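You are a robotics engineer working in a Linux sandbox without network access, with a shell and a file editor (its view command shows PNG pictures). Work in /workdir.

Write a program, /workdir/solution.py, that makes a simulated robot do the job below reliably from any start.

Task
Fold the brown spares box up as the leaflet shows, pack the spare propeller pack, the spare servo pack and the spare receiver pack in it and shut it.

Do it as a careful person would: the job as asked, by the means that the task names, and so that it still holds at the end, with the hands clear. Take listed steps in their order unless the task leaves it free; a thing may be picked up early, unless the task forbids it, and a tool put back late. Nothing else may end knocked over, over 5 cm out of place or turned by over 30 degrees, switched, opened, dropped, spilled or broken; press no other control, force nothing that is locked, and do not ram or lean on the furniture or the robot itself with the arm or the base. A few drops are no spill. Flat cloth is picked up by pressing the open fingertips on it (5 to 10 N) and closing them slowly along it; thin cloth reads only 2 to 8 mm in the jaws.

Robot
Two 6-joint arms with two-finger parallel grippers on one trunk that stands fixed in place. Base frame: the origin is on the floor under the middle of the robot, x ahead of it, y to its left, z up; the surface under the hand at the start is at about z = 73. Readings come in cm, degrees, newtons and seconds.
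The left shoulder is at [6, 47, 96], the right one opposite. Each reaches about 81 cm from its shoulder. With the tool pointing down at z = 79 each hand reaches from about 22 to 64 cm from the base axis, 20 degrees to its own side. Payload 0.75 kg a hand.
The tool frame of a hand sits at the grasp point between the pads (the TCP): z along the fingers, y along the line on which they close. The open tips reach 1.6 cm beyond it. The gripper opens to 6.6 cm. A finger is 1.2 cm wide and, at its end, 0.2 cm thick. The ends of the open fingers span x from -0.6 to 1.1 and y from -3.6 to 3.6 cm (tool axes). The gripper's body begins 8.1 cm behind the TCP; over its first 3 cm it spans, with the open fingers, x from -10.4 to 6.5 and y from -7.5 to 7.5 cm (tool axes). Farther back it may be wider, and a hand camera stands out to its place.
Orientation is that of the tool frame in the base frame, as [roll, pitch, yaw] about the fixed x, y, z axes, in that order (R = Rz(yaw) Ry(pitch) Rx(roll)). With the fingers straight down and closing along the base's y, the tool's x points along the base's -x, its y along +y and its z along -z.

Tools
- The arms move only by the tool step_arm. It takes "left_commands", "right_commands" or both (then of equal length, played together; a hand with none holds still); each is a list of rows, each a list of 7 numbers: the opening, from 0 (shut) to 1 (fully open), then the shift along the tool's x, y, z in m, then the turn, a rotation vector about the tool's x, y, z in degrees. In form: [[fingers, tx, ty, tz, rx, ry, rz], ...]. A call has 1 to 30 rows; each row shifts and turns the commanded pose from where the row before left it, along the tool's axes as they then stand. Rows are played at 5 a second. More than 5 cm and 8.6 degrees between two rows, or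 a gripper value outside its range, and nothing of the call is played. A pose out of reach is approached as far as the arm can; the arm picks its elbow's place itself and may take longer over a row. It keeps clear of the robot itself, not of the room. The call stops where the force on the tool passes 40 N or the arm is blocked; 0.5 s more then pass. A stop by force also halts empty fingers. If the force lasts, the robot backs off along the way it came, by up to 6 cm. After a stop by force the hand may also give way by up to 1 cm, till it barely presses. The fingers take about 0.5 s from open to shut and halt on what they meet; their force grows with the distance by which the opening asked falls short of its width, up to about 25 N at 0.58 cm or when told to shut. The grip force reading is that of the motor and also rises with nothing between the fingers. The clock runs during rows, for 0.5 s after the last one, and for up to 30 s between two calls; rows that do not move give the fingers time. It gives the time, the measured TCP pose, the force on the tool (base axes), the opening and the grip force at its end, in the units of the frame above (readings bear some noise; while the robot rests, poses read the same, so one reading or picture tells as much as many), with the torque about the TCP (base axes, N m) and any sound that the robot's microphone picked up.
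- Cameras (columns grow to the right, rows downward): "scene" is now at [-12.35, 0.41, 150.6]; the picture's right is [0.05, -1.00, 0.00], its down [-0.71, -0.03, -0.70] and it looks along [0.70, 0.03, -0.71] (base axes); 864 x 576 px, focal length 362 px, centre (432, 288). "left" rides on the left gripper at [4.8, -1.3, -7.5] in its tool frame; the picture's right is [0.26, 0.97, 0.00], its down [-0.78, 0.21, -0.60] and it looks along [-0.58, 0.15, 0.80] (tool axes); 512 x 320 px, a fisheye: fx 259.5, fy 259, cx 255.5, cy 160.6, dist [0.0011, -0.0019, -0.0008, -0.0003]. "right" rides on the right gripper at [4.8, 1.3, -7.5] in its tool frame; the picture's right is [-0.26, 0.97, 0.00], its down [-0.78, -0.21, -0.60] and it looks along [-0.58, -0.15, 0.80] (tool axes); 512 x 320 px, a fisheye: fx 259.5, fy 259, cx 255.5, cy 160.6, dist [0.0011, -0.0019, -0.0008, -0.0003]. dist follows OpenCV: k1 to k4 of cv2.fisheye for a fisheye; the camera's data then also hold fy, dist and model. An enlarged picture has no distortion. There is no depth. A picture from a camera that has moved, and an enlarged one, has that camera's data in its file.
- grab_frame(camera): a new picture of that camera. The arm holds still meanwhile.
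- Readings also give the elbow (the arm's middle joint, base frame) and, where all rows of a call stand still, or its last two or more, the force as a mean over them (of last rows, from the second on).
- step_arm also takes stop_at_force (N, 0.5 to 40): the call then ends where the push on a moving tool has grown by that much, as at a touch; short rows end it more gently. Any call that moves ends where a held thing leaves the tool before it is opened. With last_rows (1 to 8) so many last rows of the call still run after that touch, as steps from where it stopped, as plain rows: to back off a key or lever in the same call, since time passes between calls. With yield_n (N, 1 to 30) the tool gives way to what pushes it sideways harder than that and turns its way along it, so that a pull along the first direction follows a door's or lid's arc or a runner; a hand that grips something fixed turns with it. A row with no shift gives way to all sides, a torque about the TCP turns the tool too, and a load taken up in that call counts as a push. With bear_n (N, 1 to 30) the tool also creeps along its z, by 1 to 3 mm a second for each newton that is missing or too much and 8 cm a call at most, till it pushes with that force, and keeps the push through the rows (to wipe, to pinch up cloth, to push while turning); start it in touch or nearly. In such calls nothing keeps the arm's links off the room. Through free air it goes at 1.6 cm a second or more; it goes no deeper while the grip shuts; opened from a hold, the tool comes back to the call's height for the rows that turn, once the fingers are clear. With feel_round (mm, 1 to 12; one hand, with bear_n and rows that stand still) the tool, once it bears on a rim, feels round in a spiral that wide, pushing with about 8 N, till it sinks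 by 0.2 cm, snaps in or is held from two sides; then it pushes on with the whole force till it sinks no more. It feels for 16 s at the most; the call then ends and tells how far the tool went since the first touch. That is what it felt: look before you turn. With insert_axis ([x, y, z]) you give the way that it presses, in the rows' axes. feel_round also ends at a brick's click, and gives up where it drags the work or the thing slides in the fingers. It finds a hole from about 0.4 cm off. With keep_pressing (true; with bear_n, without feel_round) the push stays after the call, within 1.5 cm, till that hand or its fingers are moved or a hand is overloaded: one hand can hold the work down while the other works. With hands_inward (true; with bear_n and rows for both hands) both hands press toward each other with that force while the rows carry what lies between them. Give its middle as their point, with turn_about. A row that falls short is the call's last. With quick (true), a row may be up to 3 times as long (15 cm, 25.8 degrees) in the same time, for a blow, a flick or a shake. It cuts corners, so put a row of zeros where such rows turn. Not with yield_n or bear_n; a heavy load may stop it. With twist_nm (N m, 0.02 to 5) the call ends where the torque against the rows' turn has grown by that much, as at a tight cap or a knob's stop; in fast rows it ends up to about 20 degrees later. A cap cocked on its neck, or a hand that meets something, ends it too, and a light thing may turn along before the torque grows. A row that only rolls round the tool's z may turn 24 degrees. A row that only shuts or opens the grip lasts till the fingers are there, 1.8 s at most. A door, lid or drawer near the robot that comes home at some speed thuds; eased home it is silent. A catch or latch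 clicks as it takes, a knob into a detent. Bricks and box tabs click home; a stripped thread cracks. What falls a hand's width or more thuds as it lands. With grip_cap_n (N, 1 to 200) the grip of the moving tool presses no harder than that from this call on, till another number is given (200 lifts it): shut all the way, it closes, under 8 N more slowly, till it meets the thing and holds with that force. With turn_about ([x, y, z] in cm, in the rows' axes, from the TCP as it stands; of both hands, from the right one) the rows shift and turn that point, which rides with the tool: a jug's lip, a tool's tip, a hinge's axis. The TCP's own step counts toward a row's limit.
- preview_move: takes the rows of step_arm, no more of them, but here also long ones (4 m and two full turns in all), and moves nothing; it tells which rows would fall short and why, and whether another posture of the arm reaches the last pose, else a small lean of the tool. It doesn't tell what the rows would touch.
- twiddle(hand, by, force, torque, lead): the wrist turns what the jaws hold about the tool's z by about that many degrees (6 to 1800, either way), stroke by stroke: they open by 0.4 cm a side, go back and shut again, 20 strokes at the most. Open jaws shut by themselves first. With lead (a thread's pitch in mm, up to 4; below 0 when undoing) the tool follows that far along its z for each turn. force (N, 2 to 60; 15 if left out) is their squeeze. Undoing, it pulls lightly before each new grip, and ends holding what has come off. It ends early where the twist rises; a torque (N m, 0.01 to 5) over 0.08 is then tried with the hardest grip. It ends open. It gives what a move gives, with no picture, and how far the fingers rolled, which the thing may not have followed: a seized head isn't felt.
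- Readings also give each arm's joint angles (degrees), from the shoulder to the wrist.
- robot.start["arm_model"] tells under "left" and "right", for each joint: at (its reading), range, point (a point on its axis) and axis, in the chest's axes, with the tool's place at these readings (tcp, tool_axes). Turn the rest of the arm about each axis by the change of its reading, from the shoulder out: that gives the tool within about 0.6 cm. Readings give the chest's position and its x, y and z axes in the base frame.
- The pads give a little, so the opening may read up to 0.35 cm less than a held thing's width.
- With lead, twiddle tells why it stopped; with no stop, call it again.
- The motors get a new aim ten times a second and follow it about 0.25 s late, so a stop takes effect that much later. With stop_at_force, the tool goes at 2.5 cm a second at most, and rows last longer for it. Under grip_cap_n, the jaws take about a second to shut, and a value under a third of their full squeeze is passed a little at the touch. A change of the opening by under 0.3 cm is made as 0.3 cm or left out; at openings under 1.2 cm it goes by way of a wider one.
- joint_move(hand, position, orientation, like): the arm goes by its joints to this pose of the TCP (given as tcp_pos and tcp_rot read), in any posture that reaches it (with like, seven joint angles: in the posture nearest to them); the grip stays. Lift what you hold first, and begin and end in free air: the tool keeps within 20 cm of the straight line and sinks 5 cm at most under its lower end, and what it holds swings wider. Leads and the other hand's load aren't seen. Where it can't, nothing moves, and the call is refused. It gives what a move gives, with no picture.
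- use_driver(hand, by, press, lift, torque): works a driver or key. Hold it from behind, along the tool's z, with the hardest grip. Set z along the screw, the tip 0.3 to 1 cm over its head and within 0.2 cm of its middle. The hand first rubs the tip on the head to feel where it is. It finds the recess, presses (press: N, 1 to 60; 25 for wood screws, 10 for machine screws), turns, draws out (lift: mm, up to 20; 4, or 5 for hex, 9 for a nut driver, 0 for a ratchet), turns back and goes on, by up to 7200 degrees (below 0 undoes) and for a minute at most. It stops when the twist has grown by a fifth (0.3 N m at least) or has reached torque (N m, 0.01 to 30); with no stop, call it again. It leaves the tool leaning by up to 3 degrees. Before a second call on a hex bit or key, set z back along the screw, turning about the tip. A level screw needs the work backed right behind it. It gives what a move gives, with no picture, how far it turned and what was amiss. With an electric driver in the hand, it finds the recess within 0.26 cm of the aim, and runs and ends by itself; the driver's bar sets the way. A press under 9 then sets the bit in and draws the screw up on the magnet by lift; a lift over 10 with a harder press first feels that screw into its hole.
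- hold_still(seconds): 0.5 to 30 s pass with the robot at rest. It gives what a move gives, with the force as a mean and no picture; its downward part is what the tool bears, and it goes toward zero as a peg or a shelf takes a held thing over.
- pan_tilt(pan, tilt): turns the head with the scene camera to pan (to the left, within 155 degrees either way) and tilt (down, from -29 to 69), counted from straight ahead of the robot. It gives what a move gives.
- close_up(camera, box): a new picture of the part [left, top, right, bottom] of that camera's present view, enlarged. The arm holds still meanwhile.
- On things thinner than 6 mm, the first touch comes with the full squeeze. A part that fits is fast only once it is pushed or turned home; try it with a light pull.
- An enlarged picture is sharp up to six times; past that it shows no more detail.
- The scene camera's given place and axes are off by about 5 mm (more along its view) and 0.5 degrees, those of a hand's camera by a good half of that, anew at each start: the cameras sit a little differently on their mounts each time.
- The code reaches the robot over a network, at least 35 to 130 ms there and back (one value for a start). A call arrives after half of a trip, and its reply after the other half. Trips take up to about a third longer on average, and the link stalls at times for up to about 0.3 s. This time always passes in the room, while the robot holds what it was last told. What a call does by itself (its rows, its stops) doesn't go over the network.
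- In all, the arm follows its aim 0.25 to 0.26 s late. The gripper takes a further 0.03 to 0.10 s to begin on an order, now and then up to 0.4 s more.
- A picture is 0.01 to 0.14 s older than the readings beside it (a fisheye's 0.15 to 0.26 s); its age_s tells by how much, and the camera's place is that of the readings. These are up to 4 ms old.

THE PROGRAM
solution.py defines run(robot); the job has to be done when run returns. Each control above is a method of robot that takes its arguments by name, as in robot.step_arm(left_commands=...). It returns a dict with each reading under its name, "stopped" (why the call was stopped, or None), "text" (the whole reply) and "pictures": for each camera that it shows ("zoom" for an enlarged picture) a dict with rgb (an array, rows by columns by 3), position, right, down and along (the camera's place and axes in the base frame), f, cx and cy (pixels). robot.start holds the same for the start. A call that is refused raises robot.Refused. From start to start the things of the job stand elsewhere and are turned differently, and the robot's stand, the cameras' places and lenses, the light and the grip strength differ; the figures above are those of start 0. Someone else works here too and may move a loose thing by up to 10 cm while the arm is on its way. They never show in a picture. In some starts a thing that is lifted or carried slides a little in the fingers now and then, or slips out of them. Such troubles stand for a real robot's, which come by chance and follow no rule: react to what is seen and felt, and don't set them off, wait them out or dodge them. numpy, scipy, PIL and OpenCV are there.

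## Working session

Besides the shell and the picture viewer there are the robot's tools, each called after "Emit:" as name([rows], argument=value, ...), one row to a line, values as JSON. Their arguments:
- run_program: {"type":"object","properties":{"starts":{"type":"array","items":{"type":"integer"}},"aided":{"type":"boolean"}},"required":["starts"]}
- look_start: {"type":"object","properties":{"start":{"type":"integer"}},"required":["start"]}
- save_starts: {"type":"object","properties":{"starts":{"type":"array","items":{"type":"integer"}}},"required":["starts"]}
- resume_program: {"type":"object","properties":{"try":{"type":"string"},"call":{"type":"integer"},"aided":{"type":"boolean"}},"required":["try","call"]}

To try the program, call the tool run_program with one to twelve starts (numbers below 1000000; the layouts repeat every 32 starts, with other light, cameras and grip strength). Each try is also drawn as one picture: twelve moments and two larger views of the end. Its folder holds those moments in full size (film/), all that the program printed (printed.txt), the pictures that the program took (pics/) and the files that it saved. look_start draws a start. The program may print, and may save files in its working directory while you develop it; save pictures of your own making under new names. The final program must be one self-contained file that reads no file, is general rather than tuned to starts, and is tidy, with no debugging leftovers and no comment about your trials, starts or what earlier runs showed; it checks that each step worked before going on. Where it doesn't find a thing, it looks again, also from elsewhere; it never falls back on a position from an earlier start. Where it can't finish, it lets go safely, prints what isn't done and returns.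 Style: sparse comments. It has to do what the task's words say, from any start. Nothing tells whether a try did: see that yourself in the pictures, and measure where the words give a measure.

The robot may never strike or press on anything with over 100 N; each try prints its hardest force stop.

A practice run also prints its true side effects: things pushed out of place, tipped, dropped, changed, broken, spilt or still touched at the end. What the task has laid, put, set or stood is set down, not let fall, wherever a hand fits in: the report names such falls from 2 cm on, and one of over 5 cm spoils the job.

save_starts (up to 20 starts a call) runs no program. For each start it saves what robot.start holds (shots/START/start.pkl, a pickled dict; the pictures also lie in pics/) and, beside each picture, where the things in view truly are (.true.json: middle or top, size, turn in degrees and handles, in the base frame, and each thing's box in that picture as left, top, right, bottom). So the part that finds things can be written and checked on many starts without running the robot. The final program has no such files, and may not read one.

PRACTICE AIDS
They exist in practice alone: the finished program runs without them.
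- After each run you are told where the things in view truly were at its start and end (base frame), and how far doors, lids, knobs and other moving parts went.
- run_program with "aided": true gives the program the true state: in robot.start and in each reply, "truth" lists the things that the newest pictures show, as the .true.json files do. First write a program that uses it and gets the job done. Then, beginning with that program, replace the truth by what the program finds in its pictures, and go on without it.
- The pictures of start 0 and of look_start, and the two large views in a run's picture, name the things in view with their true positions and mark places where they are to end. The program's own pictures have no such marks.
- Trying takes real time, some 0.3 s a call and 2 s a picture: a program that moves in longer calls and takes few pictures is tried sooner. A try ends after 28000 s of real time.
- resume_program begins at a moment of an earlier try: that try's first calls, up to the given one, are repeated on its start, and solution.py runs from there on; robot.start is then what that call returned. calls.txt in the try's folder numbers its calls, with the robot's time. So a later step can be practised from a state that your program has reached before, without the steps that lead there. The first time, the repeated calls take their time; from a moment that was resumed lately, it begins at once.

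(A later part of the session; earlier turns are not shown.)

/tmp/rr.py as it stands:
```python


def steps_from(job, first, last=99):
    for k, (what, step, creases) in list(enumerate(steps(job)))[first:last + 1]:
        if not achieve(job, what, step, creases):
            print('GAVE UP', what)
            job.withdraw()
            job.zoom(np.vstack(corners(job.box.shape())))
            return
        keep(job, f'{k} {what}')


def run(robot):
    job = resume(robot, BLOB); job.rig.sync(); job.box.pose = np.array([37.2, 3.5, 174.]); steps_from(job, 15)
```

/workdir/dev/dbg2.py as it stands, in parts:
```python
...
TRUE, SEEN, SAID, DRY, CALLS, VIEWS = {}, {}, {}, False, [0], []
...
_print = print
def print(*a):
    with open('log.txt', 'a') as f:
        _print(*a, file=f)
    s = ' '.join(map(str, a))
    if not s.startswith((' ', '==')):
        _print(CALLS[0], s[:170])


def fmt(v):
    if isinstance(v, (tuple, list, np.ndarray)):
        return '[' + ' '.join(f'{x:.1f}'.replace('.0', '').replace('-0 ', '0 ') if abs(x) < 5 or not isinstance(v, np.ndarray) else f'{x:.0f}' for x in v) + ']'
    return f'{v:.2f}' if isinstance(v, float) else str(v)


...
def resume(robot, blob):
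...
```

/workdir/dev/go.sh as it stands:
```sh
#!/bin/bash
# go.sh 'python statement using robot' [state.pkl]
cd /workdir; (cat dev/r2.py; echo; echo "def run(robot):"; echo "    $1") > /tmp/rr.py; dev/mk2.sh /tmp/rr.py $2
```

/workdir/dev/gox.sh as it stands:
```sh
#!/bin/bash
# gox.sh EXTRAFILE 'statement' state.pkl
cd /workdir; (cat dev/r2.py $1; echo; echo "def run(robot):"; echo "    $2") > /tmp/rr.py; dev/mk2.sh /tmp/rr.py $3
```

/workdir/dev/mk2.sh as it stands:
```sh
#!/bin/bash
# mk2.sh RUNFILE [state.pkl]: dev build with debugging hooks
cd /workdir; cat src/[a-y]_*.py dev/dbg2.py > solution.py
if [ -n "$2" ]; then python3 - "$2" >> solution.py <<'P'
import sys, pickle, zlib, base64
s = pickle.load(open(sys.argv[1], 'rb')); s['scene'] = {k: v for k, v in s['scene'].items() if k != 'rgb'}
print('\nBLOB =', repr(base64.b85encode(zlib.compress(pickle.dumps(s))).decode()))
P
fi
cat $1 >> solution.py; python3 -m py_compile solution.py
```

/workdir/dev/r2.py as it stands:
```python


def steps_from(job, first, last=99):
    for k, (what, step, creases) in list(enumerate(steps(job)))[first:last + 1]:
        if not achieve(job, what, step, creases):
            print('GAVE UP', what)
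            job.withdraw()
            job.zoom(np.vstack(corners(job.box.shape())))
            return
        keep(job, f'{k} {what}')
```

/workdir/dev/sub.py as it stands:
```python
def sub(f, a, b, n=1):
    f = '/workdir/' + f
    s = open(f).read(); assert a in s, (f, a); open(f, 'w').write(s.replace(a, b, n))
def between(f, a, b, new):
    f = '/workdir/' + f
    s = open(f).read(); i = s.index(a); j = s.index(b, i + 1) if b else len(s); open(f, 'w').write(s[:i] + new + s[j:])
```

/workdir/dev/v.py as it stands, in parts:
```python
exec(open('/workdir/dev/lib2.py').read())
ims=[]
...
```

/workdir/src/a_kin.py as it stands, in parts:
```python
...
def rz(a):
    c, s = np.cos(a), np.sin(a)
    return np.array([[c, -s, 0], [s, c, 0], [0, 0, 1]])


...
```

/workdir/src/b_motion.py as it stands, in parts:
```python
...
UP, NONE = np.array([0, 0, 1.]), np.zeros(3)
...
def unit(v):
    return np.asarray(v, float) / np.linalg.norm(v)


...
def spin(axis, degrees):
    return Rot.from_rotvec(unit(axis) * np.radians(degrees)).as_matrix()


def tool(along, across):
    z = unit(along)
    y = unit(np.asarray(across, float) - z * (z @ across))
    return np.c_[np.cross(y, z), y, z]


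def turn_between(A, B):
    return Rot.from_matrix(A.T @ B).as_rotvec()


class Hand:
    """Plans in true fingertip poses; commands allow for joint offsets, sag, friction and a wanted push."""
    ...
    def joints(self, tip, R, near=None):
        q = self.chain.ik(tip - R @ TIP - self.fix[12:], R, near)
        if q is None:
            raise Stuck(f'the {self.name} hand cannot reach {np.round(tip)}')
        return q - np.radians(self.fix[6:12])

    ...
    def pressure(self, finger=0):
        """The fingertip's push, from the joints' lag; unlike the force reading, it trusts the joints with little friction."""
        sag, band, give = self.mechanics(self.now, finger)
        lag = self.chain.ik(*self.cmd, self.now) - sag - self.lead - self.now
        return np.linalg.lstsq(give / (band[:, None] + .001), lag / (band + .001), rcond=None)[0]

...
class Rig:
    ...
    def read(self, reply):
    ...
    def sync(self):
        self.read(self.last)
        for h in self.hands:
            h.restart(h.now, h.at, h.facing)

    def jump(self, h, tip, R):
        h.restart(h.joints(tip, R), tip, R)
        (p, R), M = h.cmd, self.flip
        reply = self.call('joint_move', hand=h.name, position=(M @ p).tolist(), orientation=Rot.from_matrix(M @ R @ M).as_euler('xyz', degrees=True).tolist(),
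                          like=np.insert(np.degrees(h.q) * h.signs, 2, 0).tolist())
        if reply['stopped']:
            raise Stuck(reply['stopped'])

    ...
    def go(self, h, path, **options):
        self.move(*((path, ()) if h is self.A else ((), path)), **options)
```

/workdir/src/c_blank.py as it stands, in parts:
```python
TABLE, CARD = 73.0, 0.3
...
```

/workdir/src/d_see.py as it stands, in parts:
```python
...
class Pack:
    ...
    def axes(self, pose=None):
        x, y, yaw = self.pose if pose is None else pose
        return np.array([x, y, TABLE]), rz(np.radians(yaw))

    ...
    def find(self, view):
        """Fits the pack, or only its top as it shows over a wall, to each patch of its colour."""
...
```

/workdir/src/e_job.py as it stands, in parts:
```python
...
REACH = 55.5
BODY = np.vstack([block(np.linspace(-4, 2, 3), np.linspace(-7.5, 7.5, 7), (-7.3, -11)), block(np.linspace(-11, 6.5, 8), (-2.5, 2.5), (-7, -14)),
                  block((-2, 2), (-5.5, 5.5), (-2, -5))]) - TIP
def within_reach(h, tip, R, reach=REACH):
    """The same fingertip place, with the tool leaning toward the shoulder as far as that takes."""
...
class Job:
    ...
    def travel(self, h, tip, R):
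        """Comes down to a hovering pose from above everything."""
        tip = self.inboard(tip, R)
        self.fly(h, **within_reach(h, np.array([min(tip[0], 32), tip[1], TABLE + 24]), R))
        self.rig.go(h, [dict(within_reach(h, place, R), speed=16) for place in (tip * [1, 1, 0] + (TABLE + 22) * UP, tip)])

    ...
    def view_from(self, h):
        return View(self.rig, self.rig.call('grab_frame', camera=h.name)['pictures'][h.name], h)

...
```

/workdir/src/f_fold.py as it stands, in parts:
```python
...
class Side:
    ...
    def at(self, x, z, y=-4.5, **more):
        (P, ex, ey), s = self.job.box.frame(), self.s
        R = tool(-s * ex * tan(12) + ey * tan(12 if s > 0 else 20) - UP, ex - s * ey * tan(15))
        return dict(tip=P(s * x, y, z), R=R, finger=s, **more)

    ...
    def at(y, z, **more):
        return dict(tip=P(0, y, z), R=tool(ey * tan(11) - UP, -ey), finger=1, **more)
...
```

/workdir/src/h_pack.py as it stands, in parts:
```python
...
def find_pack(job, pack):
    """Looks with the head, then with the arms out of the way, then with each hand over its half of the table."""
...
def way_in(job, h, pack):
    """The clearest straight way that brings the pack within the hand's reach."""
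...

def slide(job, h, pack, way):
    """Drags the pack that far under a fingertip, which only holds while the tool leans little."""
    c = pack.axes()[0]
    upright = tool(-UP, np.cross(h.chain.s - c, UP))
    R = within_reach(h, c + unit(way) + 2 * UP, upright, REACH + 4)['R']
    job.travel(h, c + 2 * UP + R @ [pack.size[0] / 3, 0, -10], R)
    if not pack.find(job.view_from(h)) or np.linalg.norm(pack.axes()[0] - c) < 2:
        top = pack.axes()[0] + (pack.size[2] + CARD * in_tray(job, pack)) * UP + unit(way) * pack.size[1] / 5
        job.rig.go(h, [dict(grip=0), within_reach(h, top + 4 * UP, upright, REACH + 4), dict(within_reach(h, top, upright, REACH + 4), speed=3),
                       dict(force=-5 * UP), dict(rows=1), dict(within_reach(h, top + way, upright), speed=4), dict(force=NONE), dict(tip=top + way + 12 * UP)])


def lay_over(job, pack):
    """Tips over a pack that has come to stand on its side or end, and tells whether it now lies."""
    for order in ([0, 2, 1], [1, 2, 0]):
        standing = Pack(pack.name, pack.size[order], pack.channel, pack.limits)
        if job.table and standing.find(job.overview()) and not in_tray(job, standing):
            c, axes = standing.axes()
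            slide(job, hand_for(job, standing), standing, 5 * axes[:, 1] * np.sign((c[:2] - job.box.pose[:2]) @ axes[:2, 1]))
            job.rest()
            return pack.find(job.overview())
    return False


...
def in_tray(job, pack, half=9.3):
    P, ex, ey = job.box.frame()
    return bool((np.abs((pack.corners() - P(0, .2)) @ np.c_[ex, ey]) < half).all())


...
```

```bash
cd /workdir; cat > dev/x_far.py <<'E'


def far_probe(robot, blob):
    job = resume(robot, blob)
    rig, pack = job.rig, job.packs[2]
    rig.sync()
    h = rig.A
    find_pack(job, pack)

    def truth():
        job.view_from(h)
        return np.array(TRUE['spare receiver pack']['centre'])
    c = pack.axes()[0]
    job.travel(h, c + 10 * UP, tool(-UP, [0, 1, 0]))
    for k, (lean, roll, force, grip) in enumerate(((0, 0, 5, 0), (0, 0, 10, 0), (20, 0, 5, 0), (20, 0, 10, 0), (30, 0, 10, 0), (20, 150, 5, 0), (35, 150, 5, 0), (35, 150, 10, 0))):
        before = truth()
        top = before + [0, 0, 1]
        out = unit((top - h.chain.s) * [1, 1, 0])
        upright = tool(-UP, np.cross(-out, UP))
        R = spin(np.cross(out, UP), lean) @ upright @ rz(np.radians(roll))
        if k == 5:
            rig.go(h, [dict(tip=top + 12 * UP)])
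            rig.jump(h, top + 12 * UP, R)
        way = np.array([-2.5, 0, 0])
        rig.go(h, [dict(tip=top + 3 * UP, R=R, grip=grip), dict(tip=top, speed=3), dict(force=-force * UP), dict(rows=1)])
        a, mid = h.at, truth()
        rig.go(h, [dict(tip=top + way, speed=4), dict(rows=1)])
        _print(lean, roll, force, 'finger', np.round(h.at - a, 1), 'z', round(h.at[2] - top[2], 2), fmt(h.felt), fmt(h.pressure()), 'pack', np.round(mid - before, 1), np.round(truth() - mid, 1))
        rig.go(h, [dict(force=NONE), dict(tip=h.tip + 5 * UP)])
E
dev/gox.sh dev/x_far.py 'far_probe(robot, BLOB)' runs/100_start184/state_418.pkl
```

```text
(no output)
```

Emit:
resume_program(try="099_start184", call=432, aided=true)

```text
start 184: the program crashed; ended at 851 s after 29 calls; force stops 0; side effects: none; picture: runs/109_start184/film.png
truly, at the start (base frame, cm): brown spares box middle [43.5, -2.0, 73.1], turned 179.0 degrees; spare propeller pack middle [38.3, -45.8, 73.9], turned 17.0 degrees; brown spares box inside top [43.5, -2.2, 73.3], turned 179.0 degrees; spare servo pack middle [65.1, 17.8, 74.0], turned 20.0 degrees; spare receiver pack middle [51.2, 23.7, 74.0], turned -116.0 degrees; brown spares box right front ear middle [32.6, 9.8, 73.1], turned to -0.0 degrees (shut 90.0, open 0.0); brown spares box front wall middle [43.6, 9.5, 73.1], turned to -0.0 degrees (shut 90.0, open 0.0); brown spares box wall top middle [43.7, 12.2, 73.1], turned to -0.0 degrees (shut 90.0, open 0.0); brown spares box right back ear middle [32.4, -13.4, 73.1], turned to 0.0 degrees (shut 90.0, open 0.0); brown spares box inner wall middle [43.7, 14.8, 73.1], turned to 0.0 degrees (shut 90.0, open 0.0); brown spares box right side middle [32.5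, -1.9, 73.1], turned to 0.0 degrees (shut 90.0, open 0.0); brown spares box back wall middle [43.3, -13.6, 73.1], turned to -0.0 degrees (shut 90.0, open 0.0); brown spares box right lid wing middle [33.2, -24.8, 73.1], turned to 0.0 degrees (shut 90.0, open 0.0); brown spares box lid middle [43.2, -24.6, 73.1], turned to 0.0 degrees (shut 90.0, open 0.0); brown spares box left front ear middle [54.6, 9.6, 73.1], turned to -0.0 degrees (shut 90.0, open 0.0); brown spares box left back ear middle [54.3, -13.6, 73.1], turned to 0.0 degrees (shut 90.0, open 0.0)
truly, at the end (base frame, cm): brown spares box middle [37.2, 3.5, 73.1], turned 174.0 degrees; spare propeller pack middle [35.7, -1.2, 74.2], turned 174.0 degrees; brown spares box inside top [37.2, 3.3, 73.3], turned 174.0 degrees; spare servo pack middle [64.7, 8.0, 74.0], turned 10.0 degrees; spare receiver pack middle [46.7, 27.8, 74.0], turned 180.0 degrees; brown spares box front wall middle [38.2, 12.6, 75.5], turned to 89.4 degrees (shut 90.0, open 0.0); brown spares box wall top middle [38.2, 12.3, 77.9], turned to 81.8 degrees (shut 90.0, open 0.0); brown spares box inner wall middle [38.1, 11.9, 75.6], turned to 97.3 degrees (shut 90.0, open 0.0); brown spares box lid flap middle [34.2, -24.2, 86.9], turned to 53.2 degrees (shut 90.0, open 0.0); brown spares box left side middle [45.8, 2.6, 75.5], turned to 90.9 degrees (shut 90.0, open 0.0); brown spares box right side middle [28.6, 4.5, 75.5], turned to 90.1 degrees (shut 90.0, open 0.0); brown spares box right lid wing middle [27.0, -15.2, 82.0], turned to 93.0 degrees (shut 90.0, open 0.0); brown spares box left back ear middle [42.2, -5.9, 75.5], turned to 90.5 degrees (shut 90.0, open 0.0); brown spares box lid middle [35.0, -16.8, 80.3], turned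 to 1.1 degrees (shut 90.0, open 0.0); brown spares box right back ear middle [30.3, -4.6, 75.5], turned to 91.2 degrees (shut 90.0, open 0.0); brown spares box back wall middle [36.0, -7.6, 74.4], turned to 31.7 degrees (shut 90.0, open 0.0)
truly, parts that move: brown spares box right front ear turns from 90 (shut) to 0 (open) degrees: -0 at the start, -0 to -0 on the way, -0 at the end; brown spares box front wall turns from 90 (shut) to 0 (open) degrees: -0 at the start, -0 to 89.4 on the way, 89.4 at the end; brown spares box wall top turns from 90 (shut) to 0 (open) degrees: -0 at the start, -0 to 81.8 on the way, 81.8 at the end; brown spares box right back ear turns from 90 (shut) to 0 (open) degrees: 0 at the start, 0 to 91.2 on the way, 91.2 at the end; brown spares box inner wall turns from 90 (shut) to 0 (open) degrees: 0 at the start, 0 to 97.3 on the way, 97.3 at the end; brown spares box right side turns from 90 (shut) to 0 (open) degrees: 0 at the start, 0 to 90.1 on the way, 90.1 at the end; brown spares box back wall turns from 90 (shut) to 0 (open) degrees: -0 at the start, -0 to 31.7 on the way, 31.7 at the end; brown spares box right lid wing turns from 90 (shut) to 0 (open) degrees: 0 at the start, 0 to 93 on the way, 93 at the end
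0 0 5 finger [-2.4  0.   0. ] z -0.3 [8 -3.5 -0.2] [-2.5 0.7 -1.3] pack [0. 0. 0.] [-2.4  0.1  0. ]
0 0 10 finger [-2.2  0.2  0. ] z -0.3 [8 -2.1 4.2] [-3.3 0.4 -3.3] pack [0. 0. 0.] [-2.1  0.2  0. ]
20 0 5 finger [-2.4  0.2  0.1] z -0.01 [6 -0.5 1.1] [-0.2 0.1 -6] pack [0.1 0.  0. ] [-2.4  0.2  0. ]
20 0 10 finger [-2.4  0.2  0.1] z -0.0 [6 0.2 4.7] [0.6 -0.7 -12] pack [0. 0. 0.] [-2.4  0.2  0. ]
Traceback (most recent call last):
  File "solution.py", line 1957, in run
    far_probe(robot, BLOB)
    ~~~~~~~~~^^^^^^^^^^^^^
  File "solution.py", line 1950, in far_probe
    rig.go(h, [dict(tip=top + 3 * UP, R=R, grip=grip), dict(tip=top, speed=3), dict(force=-force * UP), dict(rows=1)])
    ~~~~~~^^^^^^^^^^^^^^^^^^^^^^^^^^^^^^^^^^^^^^^^^^^^^^^^^^^^^^^^^^^^^^^^^^^^^^^^^^^^^^^^^^^^^^^^^^^^^^^^^^^^^^^^^^^^
  File "solution.py", line 262, in go
    self.move(*((path, ()) if h is self.A else ((), path)), **options)
    ~~~~~~~~~^^^^^^^^^^^^^^^^^^^^^^^^^^^^^^^^^^^^^^^^^^^^^^^^^^^^^^^^^
  File "solution.py", line 255, in move
    raise Stuck(stopped)
<run_path>.Stuck: left hand out of reach, approached as far as the arm can: row 7 (row 7: the arm can't take that pose from this posture; short by 0.5 cm and 1.0 degrees)
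```

```bash
cd /workdir; cat > dev/x_far.py <<'E'


def far_probe(robot, blob, force, roll):
    job = resume(robot, blob)
    rig, pack = job.rig, job.packs[1]
    rig.sync()
    h = rig.A
    find_pack(job, pack)

    def truth():
        job.view_from(h)
        return np.array(TRUE['spare servo pack']['centre'])
    c = pack.axes()[0]
    way = way_in(job, h, pack)
    upright = rz(np.radians(roll)) @ tool(-UP, np.cross(h.chain.s - c, UP))
    R = within_reach(h, c + 2 * UP, upright, REACH + 4)['R']
    job.travel(h, c + 2 * UP + R @ [pack.size[0] / 3, 0, -10], R)
    head = pack.pose
    pack.find(job.view_from(h))
    _print('head', head, 'hand', pack.pose, truth())
    top = pack.axes()[0] + 2 * UP
    rig.go(h, [dict(grip=0), within_reach(h, top + 4 * UP, upright, REACH + 4), dict(within_reach(h, top, upright, REACH + 4), speed=3), dict(force=-force * UP), dict(rows=1)])
    R0, R1 = h.R, within_reach(h, top + way, upright)['R']
    for s in np.linspace(0, 1, 8):
        rig.go(h, [dict(tip=top + s * way, R=R0 @ Rot.from_rotvec(s * turn_between(R0, R1)).as_matrix(), speed=4)])
        _print('lean', round(np.degrees(np.arccos(-h.R[2, 2]))), 'finger-pack', np.round(h.at - truth() - [0, 0, 1], 1), 'lag', np.round(h.at - h.tip, 1), fmt(h.felt), fmt(h.pressure()))
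E
dev/gox.sh dev/x_far.py 'far_probe(robot, BLOB, 10, 0)' runs/100_start184/state_418.pkl
```

```text
(no output)
```

Emit:
resume_program(try="099_start184", call=432, aided=true)

```text
start 184: the program ran to its end; ended at 838 s after 22 calls; force stops 0; side effects: spares servo is still touched; picture: runs/110_start184/film.png
truly, at the start (base frame, cm): brown spares box middle [43.5, -2.0, 73.1], turned 179.0 degrees; spare propeller pack middle [38.3, -45.8, 73.9], turned 17.0 degrees; brown spares box inside top [43.5, -2.2, 73.3], turned 179.0 degrees; spare servo pack middle [65.1, 17.8, 74.0], turned 20.0 degrees; spare receiver pack middle [51.2, 23.7, 74.0], turned -116.0 degrees; brown spares box right front ear middle [32.6, 9.8, 73.1], turned to -0.0 degrees (shut 90.0, open 0.0); brown spares box front wall middle [43.6, 9.5, 73.1], turned to -0.0 degrees (shut 90.0, open 0.0); brown spares box wall top middle [43.7, 12.2, 73.1], turned to -0.0 degrees (shut 90.0, open 0.0); brown spares box right back ear middle [32.4, -13.4, 73.1], turned to 0.0 degrees (shut 90.0, open 0.0); brown spares box inner wall middle [43.7, 14.8, 73.1], turned to 0.0 degrees (shut 90.0, open 0.0); brown spares box right side middle [32.5, -1.9, 73.1], turned to 0.0 degrees (shut 90.0, open 0.0); brown spares box back wall middle [43.3, -13.6, 73.1], turned to -0.0 degrees (shut 90.0, open 0.0); brown spares box right lid wing middle [33.2, -24.8, 73.1], turned to 0.0 degrees (shut 90.0, open 0.0); brown spares box lid middle [43.2, -24.6, 73.1], turned to 0.0 degrees (shut 90.0, open 0.0); brown spares box left front ear middle [54.6, 9.6, 73.1], turned to -0.0 degrees (shut 90.0, open 0.0); brown spares box left back ear middle [54.3, -13.6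, 73.1], turned to 0.0 degrees (shut 90.0, open 0.0)
truly, at the end (base frame, cm): brown spares box middle [37.2, 3.5, 73.1], turned 174.0 degrees; spare propeller pack middle [35.7, -1.2, 74.2], turned 174.0 degrees; brown spares box inside top [37.2, 3.3, 73.3], turned 174.0 degrees; spare servo pack middle [49.6, 19.2, 74.0], turned 13.0 degrees; spare receiver pack middle [56.6, 27.2, 74.0], turned -179.0 degrees; brown spares box front wall middle [38.2, 12.6, 75.5], turned to 89.4 degrees (shut 90.0, open 0.0); brown spares box wall top middle [38.2, 12.3, 77.9], turned to 81.8 degrees (shut 90.0, open 0.0); brown spares box inner wall middle [38.1, 11.9, 75.6], turned to 97.3 degrees (shut 90.0, open 0.0); brown spares box left side middle [45.8, 2.6, 75.5], turned to 90.9 degrees (shut 90.0, open 0.0); brown spares box right side middle [28.6, 4.5, 75.5], turned to 90.1 degrees (shut 90.0, open 0.0); brown spares box lid flap middle [34.2, -24.2, 86.9], turned to 53.2 degrees (shut 90.0, open 0.0); brown spares box left back ear middle [42.2, -5.9, 75.5], turned to 90.5 degrees (shut 90.0, open 0.0); brown spares box back wall middle [36.0, -7.6, 74.4], turned to 31.7 degrees (shut 90.0, open 0.0); brown spares box right back ear middle [30.3, -4.6, 75.5], turned to 91.2 degrees (shut 90.0, open 0.0); brown spares box right lid wing middle [27.0, -15.2, 82.0], turned to 93.0 degrees (shut 90.0, open 0.0); brown spares box lid middle [35.0, -16.8, 80.3], turned to 1.1 degrees (shut 90.0, open 0.0)
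truly, parts that move: brown spares box right front ear turns from 90 (shut) to 0 (open) degrees: -0 at the start, -0 to -0 on the way, -0 at the end; brown spares box front wall turns from 90 (shut) to 0 (open) degrees: -0 at the start, -0 to 89.4 on the way, 89.4 at the end; brown spares box wall top turns from 90 (shut) to 0 (open) degrees: -0 at the start, -0 to 81.8 on the way, 81.8 at the end; brown spares box right back ear turns from 90 (shut) to 0 (open) degrees: 0 at the start, 0 to 91.2 on the way, 91.2 at the end; brown spares box inner wall turns from 90 (shut) to 0 (open) degrees: 0 at the start, 0 to 97.3 on the way, 97.3 at the end; brown spares box right side turns from 90 (shut) to 0 (open) degrees: 0 at the start, 0 to 90.1 on the way, 90.1 at the end; brown spares box back wall turns from 90 (shut) to 0 (open) degrees: -0 at the start, -0 to 31.7 on the way, 31.7 at the end; brown spares box right lid wing turns from 90 (shut) to 0 (open) degrees: 0 at the start, 0 to 93 on the way, 93 at the end
head [65.1  7.8  8.9] hand [64.4  8.6  8.7] [64.7  8.  74. ]
lean 30 finger-pack [-0.2  0.6 -0.1] lag [ 0.1 -0.  -0.1] [-6 2.5 13] [-4.9 3 -6]
lean 26 finger-pack [-0.3  0.5 -0. ] lag [ 0.2  0.1 -0. ] [9 -6 6] [-0.2 -0.6 -10]
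lean 21 finger-pack [-0.4  0.4 -0.1] lag [ 0.2  0.1 -0.1] [9 -4.5 6] [-0.7 -0.1 -10]
lean 17 finger-pack [-0.5  0.2 -0.1] lag [ 0.2  0.2 -0.1] [8 -6 5] [-2 0.7 -8]
lean 13 finger-pack [-0.6  0.2 -0.1] lag [ 0.1  0.3 -0.1] [8 -4.4 4.7] [-5 2.4 -1.9]
lean 9 finger-pack [-0.6  0.2 -0.2] lag [ 0.1  0.3 -0.2] [8 -3.8 4.6] [-1.7 0.1 -6]
lean 4 finger-pack [-0.6  0.2 -0.2] lag [ 0.1  0.2 -0.2] [7 -3.9 3.2] [-2.6 1 -6]
lean 0 finger-pack [-0.7  0.  -0.2] lag [ 0.1  0.2 -0.2] [6 -3.8 4.5] [-3.2 1.1 -4.2]
```

```bash
cd /workdir; sed -i 's/REACH + 4/REACH + .5/g' dev/x_far.py; dev/gox.sh dev/x_far.py 'far_probe(robot, BLOB, 10, 165)' runs/100_start184/state_418.pkl
cat > /tmp/t1.py <<'E'
exec(open('/workdir/dev/lib2.py').read().replace('[a-d]', '[a-y]'))
for side in (1,-1):
  h=Hand(side,'left')
  for c,reach in ((np.array([64.7,8*side,TABLE]),56),(np.array([72,11*side,TABLE]),59.5)):
    for roll in (165,-165):
        up=rz(np.radians(roll))@tool(-UP, np.cross(h.chain.s - c, UP))
        R0=within_reach(h,c+2*UP,up,reach)['R']; way=(h.chain.s-c)*[1,1,0]; way=way-52*unit(way)+[-2,-3*side,0]
        q=None
        print(side,c,roll,[ (np.degrees((q:=h.joints(c+2*UP+way*s,R0@Rot.from_rotvec(s*turn_between(R0,up)).as_matrix(),q))[3:]).round().tolist()) for s in (0,.3,.6,1)], (c+2*UP+BODY@R0.T)[:,2].min()-TABLE)
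E
python3 /tmp/t1.py
```

```text
1 [64.7  8.  73. ] 165 [[-0.0, 17.0, -165.0], [1.0, 29.0, -167.0], [1.0, 42.0, -168.0], [-0.0, 59.0, -169.0]] 0.18822506229069802
1 [64.7  8.  73. ] -165 [[0.0, 17.0, 165.0], [1.0, 29.0, 163.0], [1.0, 42.0, 162.0], [0.0, 59.0, 161.0]] 0.18822506229069802
1 [72. 11. 73.] 165 [[-0.0, 19.0, -165.0], [1.0, 28.0, -167.0], [1.0, 41.0, -168.0], [0.0, 59.0, -169.0]] -1.2920425414369134
1 [72. 11. 73.] -165 [[0.0, 19.0, 165.0], [1.0, 28.0, 163.0], [1.0, 41.0, 162.0], [-0.0, 59.0, 161.0]] -1.2920425414369134
-1 [64.7 -8.  73. ] 165 [[-0.0, 17.0, -165.0], [-1.0, 29.0, -163.0], [-1.0, 42.0, -162.0], [-0.0, 59.0, -161.0]] 0.18822506229069802
-1 [64.7 -8.  73. ] -165 [[0.0, 17.0, 165.0], [-1.0, 29.0, 167.0], [-1.0, 42.0, 168.0], [0.0, 59.0, 169.0]] 0.18822506229069802
-1 [ 72. -11.  73.] 165 [[-0.0, 19.0, -165.0], [-1.0, 28.0, -163.0], [-1.0, 41.0, -162.0], [0.0, 59.0, -161.0]] -1.2920425414369134
-1 [ 72. -11.  73.] -165 [[0.0, 19.0, 165.0], [-1.0, 28.0, 167.0], [-1.0, 41.0, 168.0], [-0.0, 59.0, 169.0]] -1.2920425414369134
```

Emit:
resume_program(try="099_start184", call=432, aided=true)

```text
start 184: the program crashed; ended at 820 s after 2 calls; force stops 0; side effects: none; picture: runs/111_start184/film.png
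truly, at the start (base frame, cm): brown spares box middle [43.5, -2.0, 73.1], turned 179.0 degrees; spare propeller pack middle [38.3, -45.8, 73.9], turned 17.0 degrees; brown spares box inside top [43.5, -2.2, 73.3], turned 179.0 degrees; spare servo pack middle [65.1, 17.8, 74.0], turned 20.0 degrees; spare receiver pack middle [51.2, 23.7, 74.0], turned -116.0 degrees; brown spares box right front ear middle [32.6, 9.8, 73.1], turned to -0.0 degrees (shut 90.0, open 0.0); brown spares box front wall middle [43.6, 9.5, 73.1], turned to -0.0 degrees (shut 90.0, open 0.0); brown spares box wall top middle [43.7, 12.2, 73.1], turned to -0.0 degrees (shut 90.0, open 0.0); brown spares box right back ear middle [32.4, -13.4, 73.1], turned to 0.0 degrees (shut 90.0, open 0.0); brown spares box inner wall middle [43.7, 14.8, 73.1], turned to 0.0 degrees (shut 90.0, open 0.0); brown spares box right side middle [32.5, -1.9, 73.1], turned to 0.0 degrees (shut 90.0, open 0.0); brown spares box back wall middle [43.3, -13.6, 73.1], turned to -0.0 degrees (shut 90.0, open 0.0); brown spares box right lid wing middle [33.2, -24.8, 73.1], turned to 0.0 degrees (shut 90.0, open 0.0); brown spares box lid middle [43.2, -24.6, 73.1], turned to 0.0 degrees (shut 90.0, open 0.0); brown spares box left front ear middle [54.6, 9.6, 73.1], turned to -0.0 degrees (shut 90.0, open 0.0); brown spares box left back ear middle [54.3, -13.6, 73.1], turned to 0.0 degrees (shut 90.0, open 0.0)
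truly, at the end (base frame, cm): brown spares box middle [37.2, 3.5, 73.1], turned 174.0 degrees; spare propeller pack middle [35.7, -1.2, 74.2], turned 174.0 degrees; brown spares box inside top [37.2, 3.3, 73.3], turned 174.0 degrees; spare servo pack middle [64.7, 8.0, 74.0], turned 10.0 degrees; spare receiver pack middle [56.6, 27.2, 74.0], turned -179.0 degrees; brown spares box wall top middle [38.2, 12.3, 77.9], turned to 81.8 degrees (shut 90.0, open 0.0); brown spares box inner wall middle [38.1, 11.9, 75.6], turned to 97.3 degrees (shut 90.0, open 0.0); brown spares box front wall middle [38.2, 12.6, 75.5], turned to 89.4 degrees (shut 90.0, open 0.0); brown spares box right side middle [28.6, 4.5, 75.5], turned to 90.1 degrees (shut 90.0, open 0.0); brown spares box lid flap middle [34.2, -24.2, 86.9], turned to 53.2 degrees (shut 90.0, open 0.0); brown spares box right back ear middle [30.3, -4.6, 75.5], turned to 91.2 degrees (shut 90.0, open 0.0); brown spares box left side middle [45.8, 2.6, 75.5], turned to 90.9 degrees (shut 90.0, open 0.0); brown spares box left back ear middle [42.2, -5.9, 75.5], turned to 90.5 degrees (shut 90.0, open 0.0); brown spares box back wall middle [36.0, -7.6, 74.4], turned to 31.7 degrees (shut 90.0, open 0.0); brown spares box right lid wing middle [27.0, -15.2, 82.0], turned to 93.0 degrees (shut 90.0, open 0.0); brown spares box lid middle [35.0, -16.8, 80.3], turned to 1.1 degrees (shut 90.0, open 0.0)
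truly, parts that move: brown spares box right front ear turns from 90 (shut) to 0 (open) degrees: -0 at the start, -0 to -0 on the way, -0 at the end; brown spares box front wall turns from 90 (shut) to 0 (open) degrees: -0 at the start, -0 to 89.4 on the way, 89.4 at the end; brown spares box wall top turns from 90 (shut) to 0 (open) degrees: -0 at the start, -0 to 81.8 on the way, 81.8 at the end; brown spares box right back ear turns from 90 (shut) to 0 (open) degrees: 0 at the start, 0 to 91.2 on the way, 91.2 at the end; brown spares box inner wall turns from 90 (shut) to 0 (open) degrees: 0 at the start, 0 to 97.3 on the way, 97.3 at the end; brown spares box right side turns from 90 (shut) to 0 (open) degrees: 0 at the start, 0 to 90.1 on the way, 90.1 at the end; brown spares box back wall turns from 90 (shut) to 0 (open) degrees: -0 at the start, -0 to 31.7 on the way, 31.7 at the end; brown spares box right lid wing turns from 90 (shut) to 0 (open) degrees: 0 at the start, 0 to 93 on the way, 93 at the end
Traceback (most recent call last):
  File "solution.py", line 1954, in run
    far_probe(robot, BLOB, 10, 165)
    ~~~~~~~~~^^^^^^^^^^^^^^^^^^^^^^
  File "solution.py", line 1942, in far_probe
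    job.travel(h, c + 2 * UP + R @ [pack.size[0] / 3, 0, -10], R)
    ~~~~~~~~~~^^^^^^^^^^^^^^^^^^^^^^^^^^^^^^^^^^^^^^^^^^^^^^^^^^^
  File "solution.py", line 714, in travel
    self.rig.go(h, [dict(within_reach(h, place, R), speed=16) for place in (tip * [1, 1, 0] + (TABLE + 22) * UP, tip)])
    ~~~~~~~~~~~^^^^^^^^^^^^^^^^^^^^^^^^^^^^^^^^^^^^^^^^^^^^^^^^^^^^^^^^^^^^^^^^^^^^^^^^^^^^^^^^^^^^^^^^^^^^^^^^^^^^^^^^
  File "solution.py", line 262, in go
    self.move(*((path, ()) if h is self.A else ((), path)), **options)
    ~~~~~~~~~^^^^^^^^^^^^^^^^^^^^^^^^^^^^^^^^^^^^^^^^^^^^^^^^^^^^^^^^^
  File "solution.py", line 237, in move
    poses = {h: h.rows(path) for h, path in zip(self.hands, (a, b)) if len(path) or h.force.any()}
                ~~~~~~^^^^^^
  File "solution.py", line 176, in rows
    out.append((g0 + (grip - g0) * s, *self.command(q, f0 + (force - f0) * s)))
                                       ~~~~~~~~~~~~^^^^^^^^^^^^^^^^^^^^^^^^^^
  File "solution.py", line 158, in command
    raise Stuck(f'the {self.name} arm is at the end of a joint')
<run_path>.Stuck: the left arm is at the end of a joint
```

```bash
cd /workdir
python3 - <<'E'
exec(open('/workdir/dev/sub.py').read())
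f='src/h_pack.py'
between(f,'def slide(','def lay_over','''def slide(job, h, pack, way):
    """Drags the pack that far under a fingertip, which only holds while the tool leans little."""
    c = pack.axes()[0]
    far, upright = np.linalg.norm((h.chain.s - c)[:2]), tool(-UP, np.cross(h.chain.s - c, UP))
    contact = unit(way) * np.interp(far, (70, 72), (0, 1.5)) + (pack.size[2] + CARD * in_tray(job, pack)) * UP
    stretched = functools.partial(within_reach, h, R=upright, reach=REACH + 4)
    R = stretched(c + contact)['R']
    job.travel(h, c + 2 * UP + R @ [pack.size[0] / 3, 0, -10], R)
    if not pack.find(job.view_from(h)) or np.linalg.norm(pack.axes()[0] - c) < 2:
        top = pack.axes()[0] + contact
        job.rig.go(h, [dict(grip=0), stretched(top + 4 * UP), dict(stretched(top), speed=3), dict(force=-np.interp(far, (50, 60), (5, 10)) * UP), dict(rows=1),
                       dict(within_reach(h, top + way, upright), speed=4), dict(force=NONE), dict(tip=top + way + 12 * UP)])


''')
E
dev/go.sh 'job = resume(robot, BLOB); job.rig.sync(); job.box.pose = np.array([37.2, 3.5, 174.]); steps_from(job, 15, 15)' runs/100_start184/state_418.pkl
```

```text
(no output)
```

Emit:
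resume_program(try="099_start184", call=432, aided=true)

```text
start 184: the program ran to its end; ended at 877 s after 38 calls; force stops 0; side effects: none; picture: runs/112_start184/film.png
truly, at the start (base frame, cm): brown spares box middle [43.5, -2.0, 73.1], turned 179.0 degrees; spare propeller pack middle [38.3, -45.8, 73.9], turned 17.0 degrees; brown spares box inside top [43.5, -2.2, 73.3], turned 179.0 degrees; spare servo pack middle [65.1, 17.8, 74.0], turned 20.0 degrees; spare receiver pack middle [51.2, 23.7, 74.0], turned -116.0 degrees; brown spares box right front ear middle [32.6, 9.8, 73.1], turned to -0.0 degrees (shut 90.0, open 0.0); brown spares box front wall middle [43.6, 9.5, 73.1], turned to -0.0 degrees (shut 90.0, open 0.0); brown spares box wall top middle [43.7, 12.2, 73.1], turned to -0.0 degrees (shut 90.0, open 0.0); brown spares box right back ear middle [32.4, -13.4, 73.1], turned to 0.0 degrees (shut 90.0, open 0.0); brown spares box inner wall middle [43.7, 14.8, 73.1], turned to 0.0 degrees (shut 90.0, open 0.0); brown spares box right side middle [32.5, -1.9, 73.1], turned to 0.0 degrees (shut 90.0, open 0.0); brown spares box back wall middle [43.3, -13.6, 73.1], turned to -0.0 degrees (shut 90.0, open 0.0); brown spares box right lid wing middle [33.2, -24.8, 73.1], turned to 0.0 degrees (shut 90.0, open 0.0); brown spares box lid middle [43.2, -24.6, 73.1], turned to 0.0 degrees (shut 90.0, open 0.0); brown spares box left front ear middle [54.6, 9.6, 73.1], turned to -0.0 degrees (shut 90.0, open 0.0); brown spares box left back ear middle [54.3, -13.6, 73.1], turned to 0.0 degrees (shut 90.0, open 0.0)
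truly, at the end (base frame, cm): brown spares box middle [37.2, 3.5, 73.1], turned 174.0 degrees; spare propeller pack middle [35.7, -1.2, 74.2], turned 174.0 degrees; brown spares box inside top [37.2, 3.3, 73.3], turned 174.0 degrees; spare servo pack middle [34.0, 7.4, 74.3], turned 84.0 degrees; spare receiver pack middle [56.6, 27.2, 74.0], turned -179.0 degrees; brown spares box lid flap middle [34.2, -24.2, 86.9], turned to 53.2 degrees (shut 90.0, open 0.0); brown spares box right lid wing middle [27.0, -15.2, 82.0], turned to 93.0 degrees (shut 90.0, open 0.0); brown spares box lid middle [35.0, -16.8, 80.3], turned to 0.9 degrees (shut 90.0, open 0.0); brown spares box left lid wing middle [43.2, -17.0, 82.0], turned to 92.1 degrees (shut 90.0, open 0.0); brown spares box wall top middle [38.1, 12.3, 77.9], turned to 81.8 degrees (shut 90.0, open 0.0); brown spares box front wall middle [38.2, 12.6, 75.5], turned to 89.5 degrees (shut 90.0, open 0.0); brown spares box inner wall middle [38.1, 11.9, 75.6], turned to 97.3 degrees (shut 90.0, open 0.0)
truly, parts that move: brown spares box right front ear turns from 90 (shut) to 0 (open) degrees: -0 at the start, -0 to -0 on the way, -0 at the end; brown spares box front wall turns from 90 (shut) to 0 (open) degrees: -0 at the start, -0 to 89.5 on the way, 89.5 at the end; brown spares box wall top turns from 90 (shut) to 0 (open) degrees: -0 at the start, -0 to 81.8 on the way, 81.8 at the end; brown spares box right back ear turns from 90 (shut) to 0 (open) degrees: 0 at the start, 0 to 91.2 on the way, 91.2 at the end; brown spares box inner wall turns from 90 (shut) to 0 (open) degrees: 0 at the start, 0 to 97.3 on the way, 97.3 at the end; brown spares box right side turns from 90 (shut) to 0 (open) degrees: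 0 at the start, 0 to 90.1 on the way, 90.1 at the end; brown spares box back wall turns from 90 (shut) to 0 (open) degrees: -0 at the start, -0 to 31.8 on the way, 31.8 at the end; brown spares box right lid wing turns from 90 (shut) to 0 (open) degrees: 0 at the start, 0 to 93 on the way, 93 at the end
423 pack the servo pack: the left arm is at the end of a joint
```

```bash
cd /workdir; cut -c1-170 runs/112_start184/log.txt | grep -v tuck; dev/go.sh 'steps_from(Job(robot), 0, 3)'
```

```text
 419 find servo head True true 64.7,8.0,10 z74.0 tilt0 e[0.4 -0.2 -1.1]
pack the servo pack: the left arm is at the end of a joint
 436 find servo head True true 49.3,18.5,15 z74.0 tilt0 e[0.3 0 -1.2]
 444 grip servo 4.28 [-2 1.3 2.9] 0.10 [0.1 0.1 -0.5 0] 
 447 look 37.2,3.5,173 e[0 0 -0.8] q0.93 rs=90 ls=91 fw=89 top=82(+6) iw=97(-6) rbe=91 lbe=90 bw=32 rw=93 lw=92 flap=53
 450 over 0.10 [-0.1 0.1 -0.4 0] 
 452 set 4.28 [-4 4.8 9] [-0.2 0.2 0] 
 456 find servo head True true 34.0,7.4,84 z74.3 tilt0 e[0.3 0.1 -0.4]
== 15 pack the servo pack @456
```

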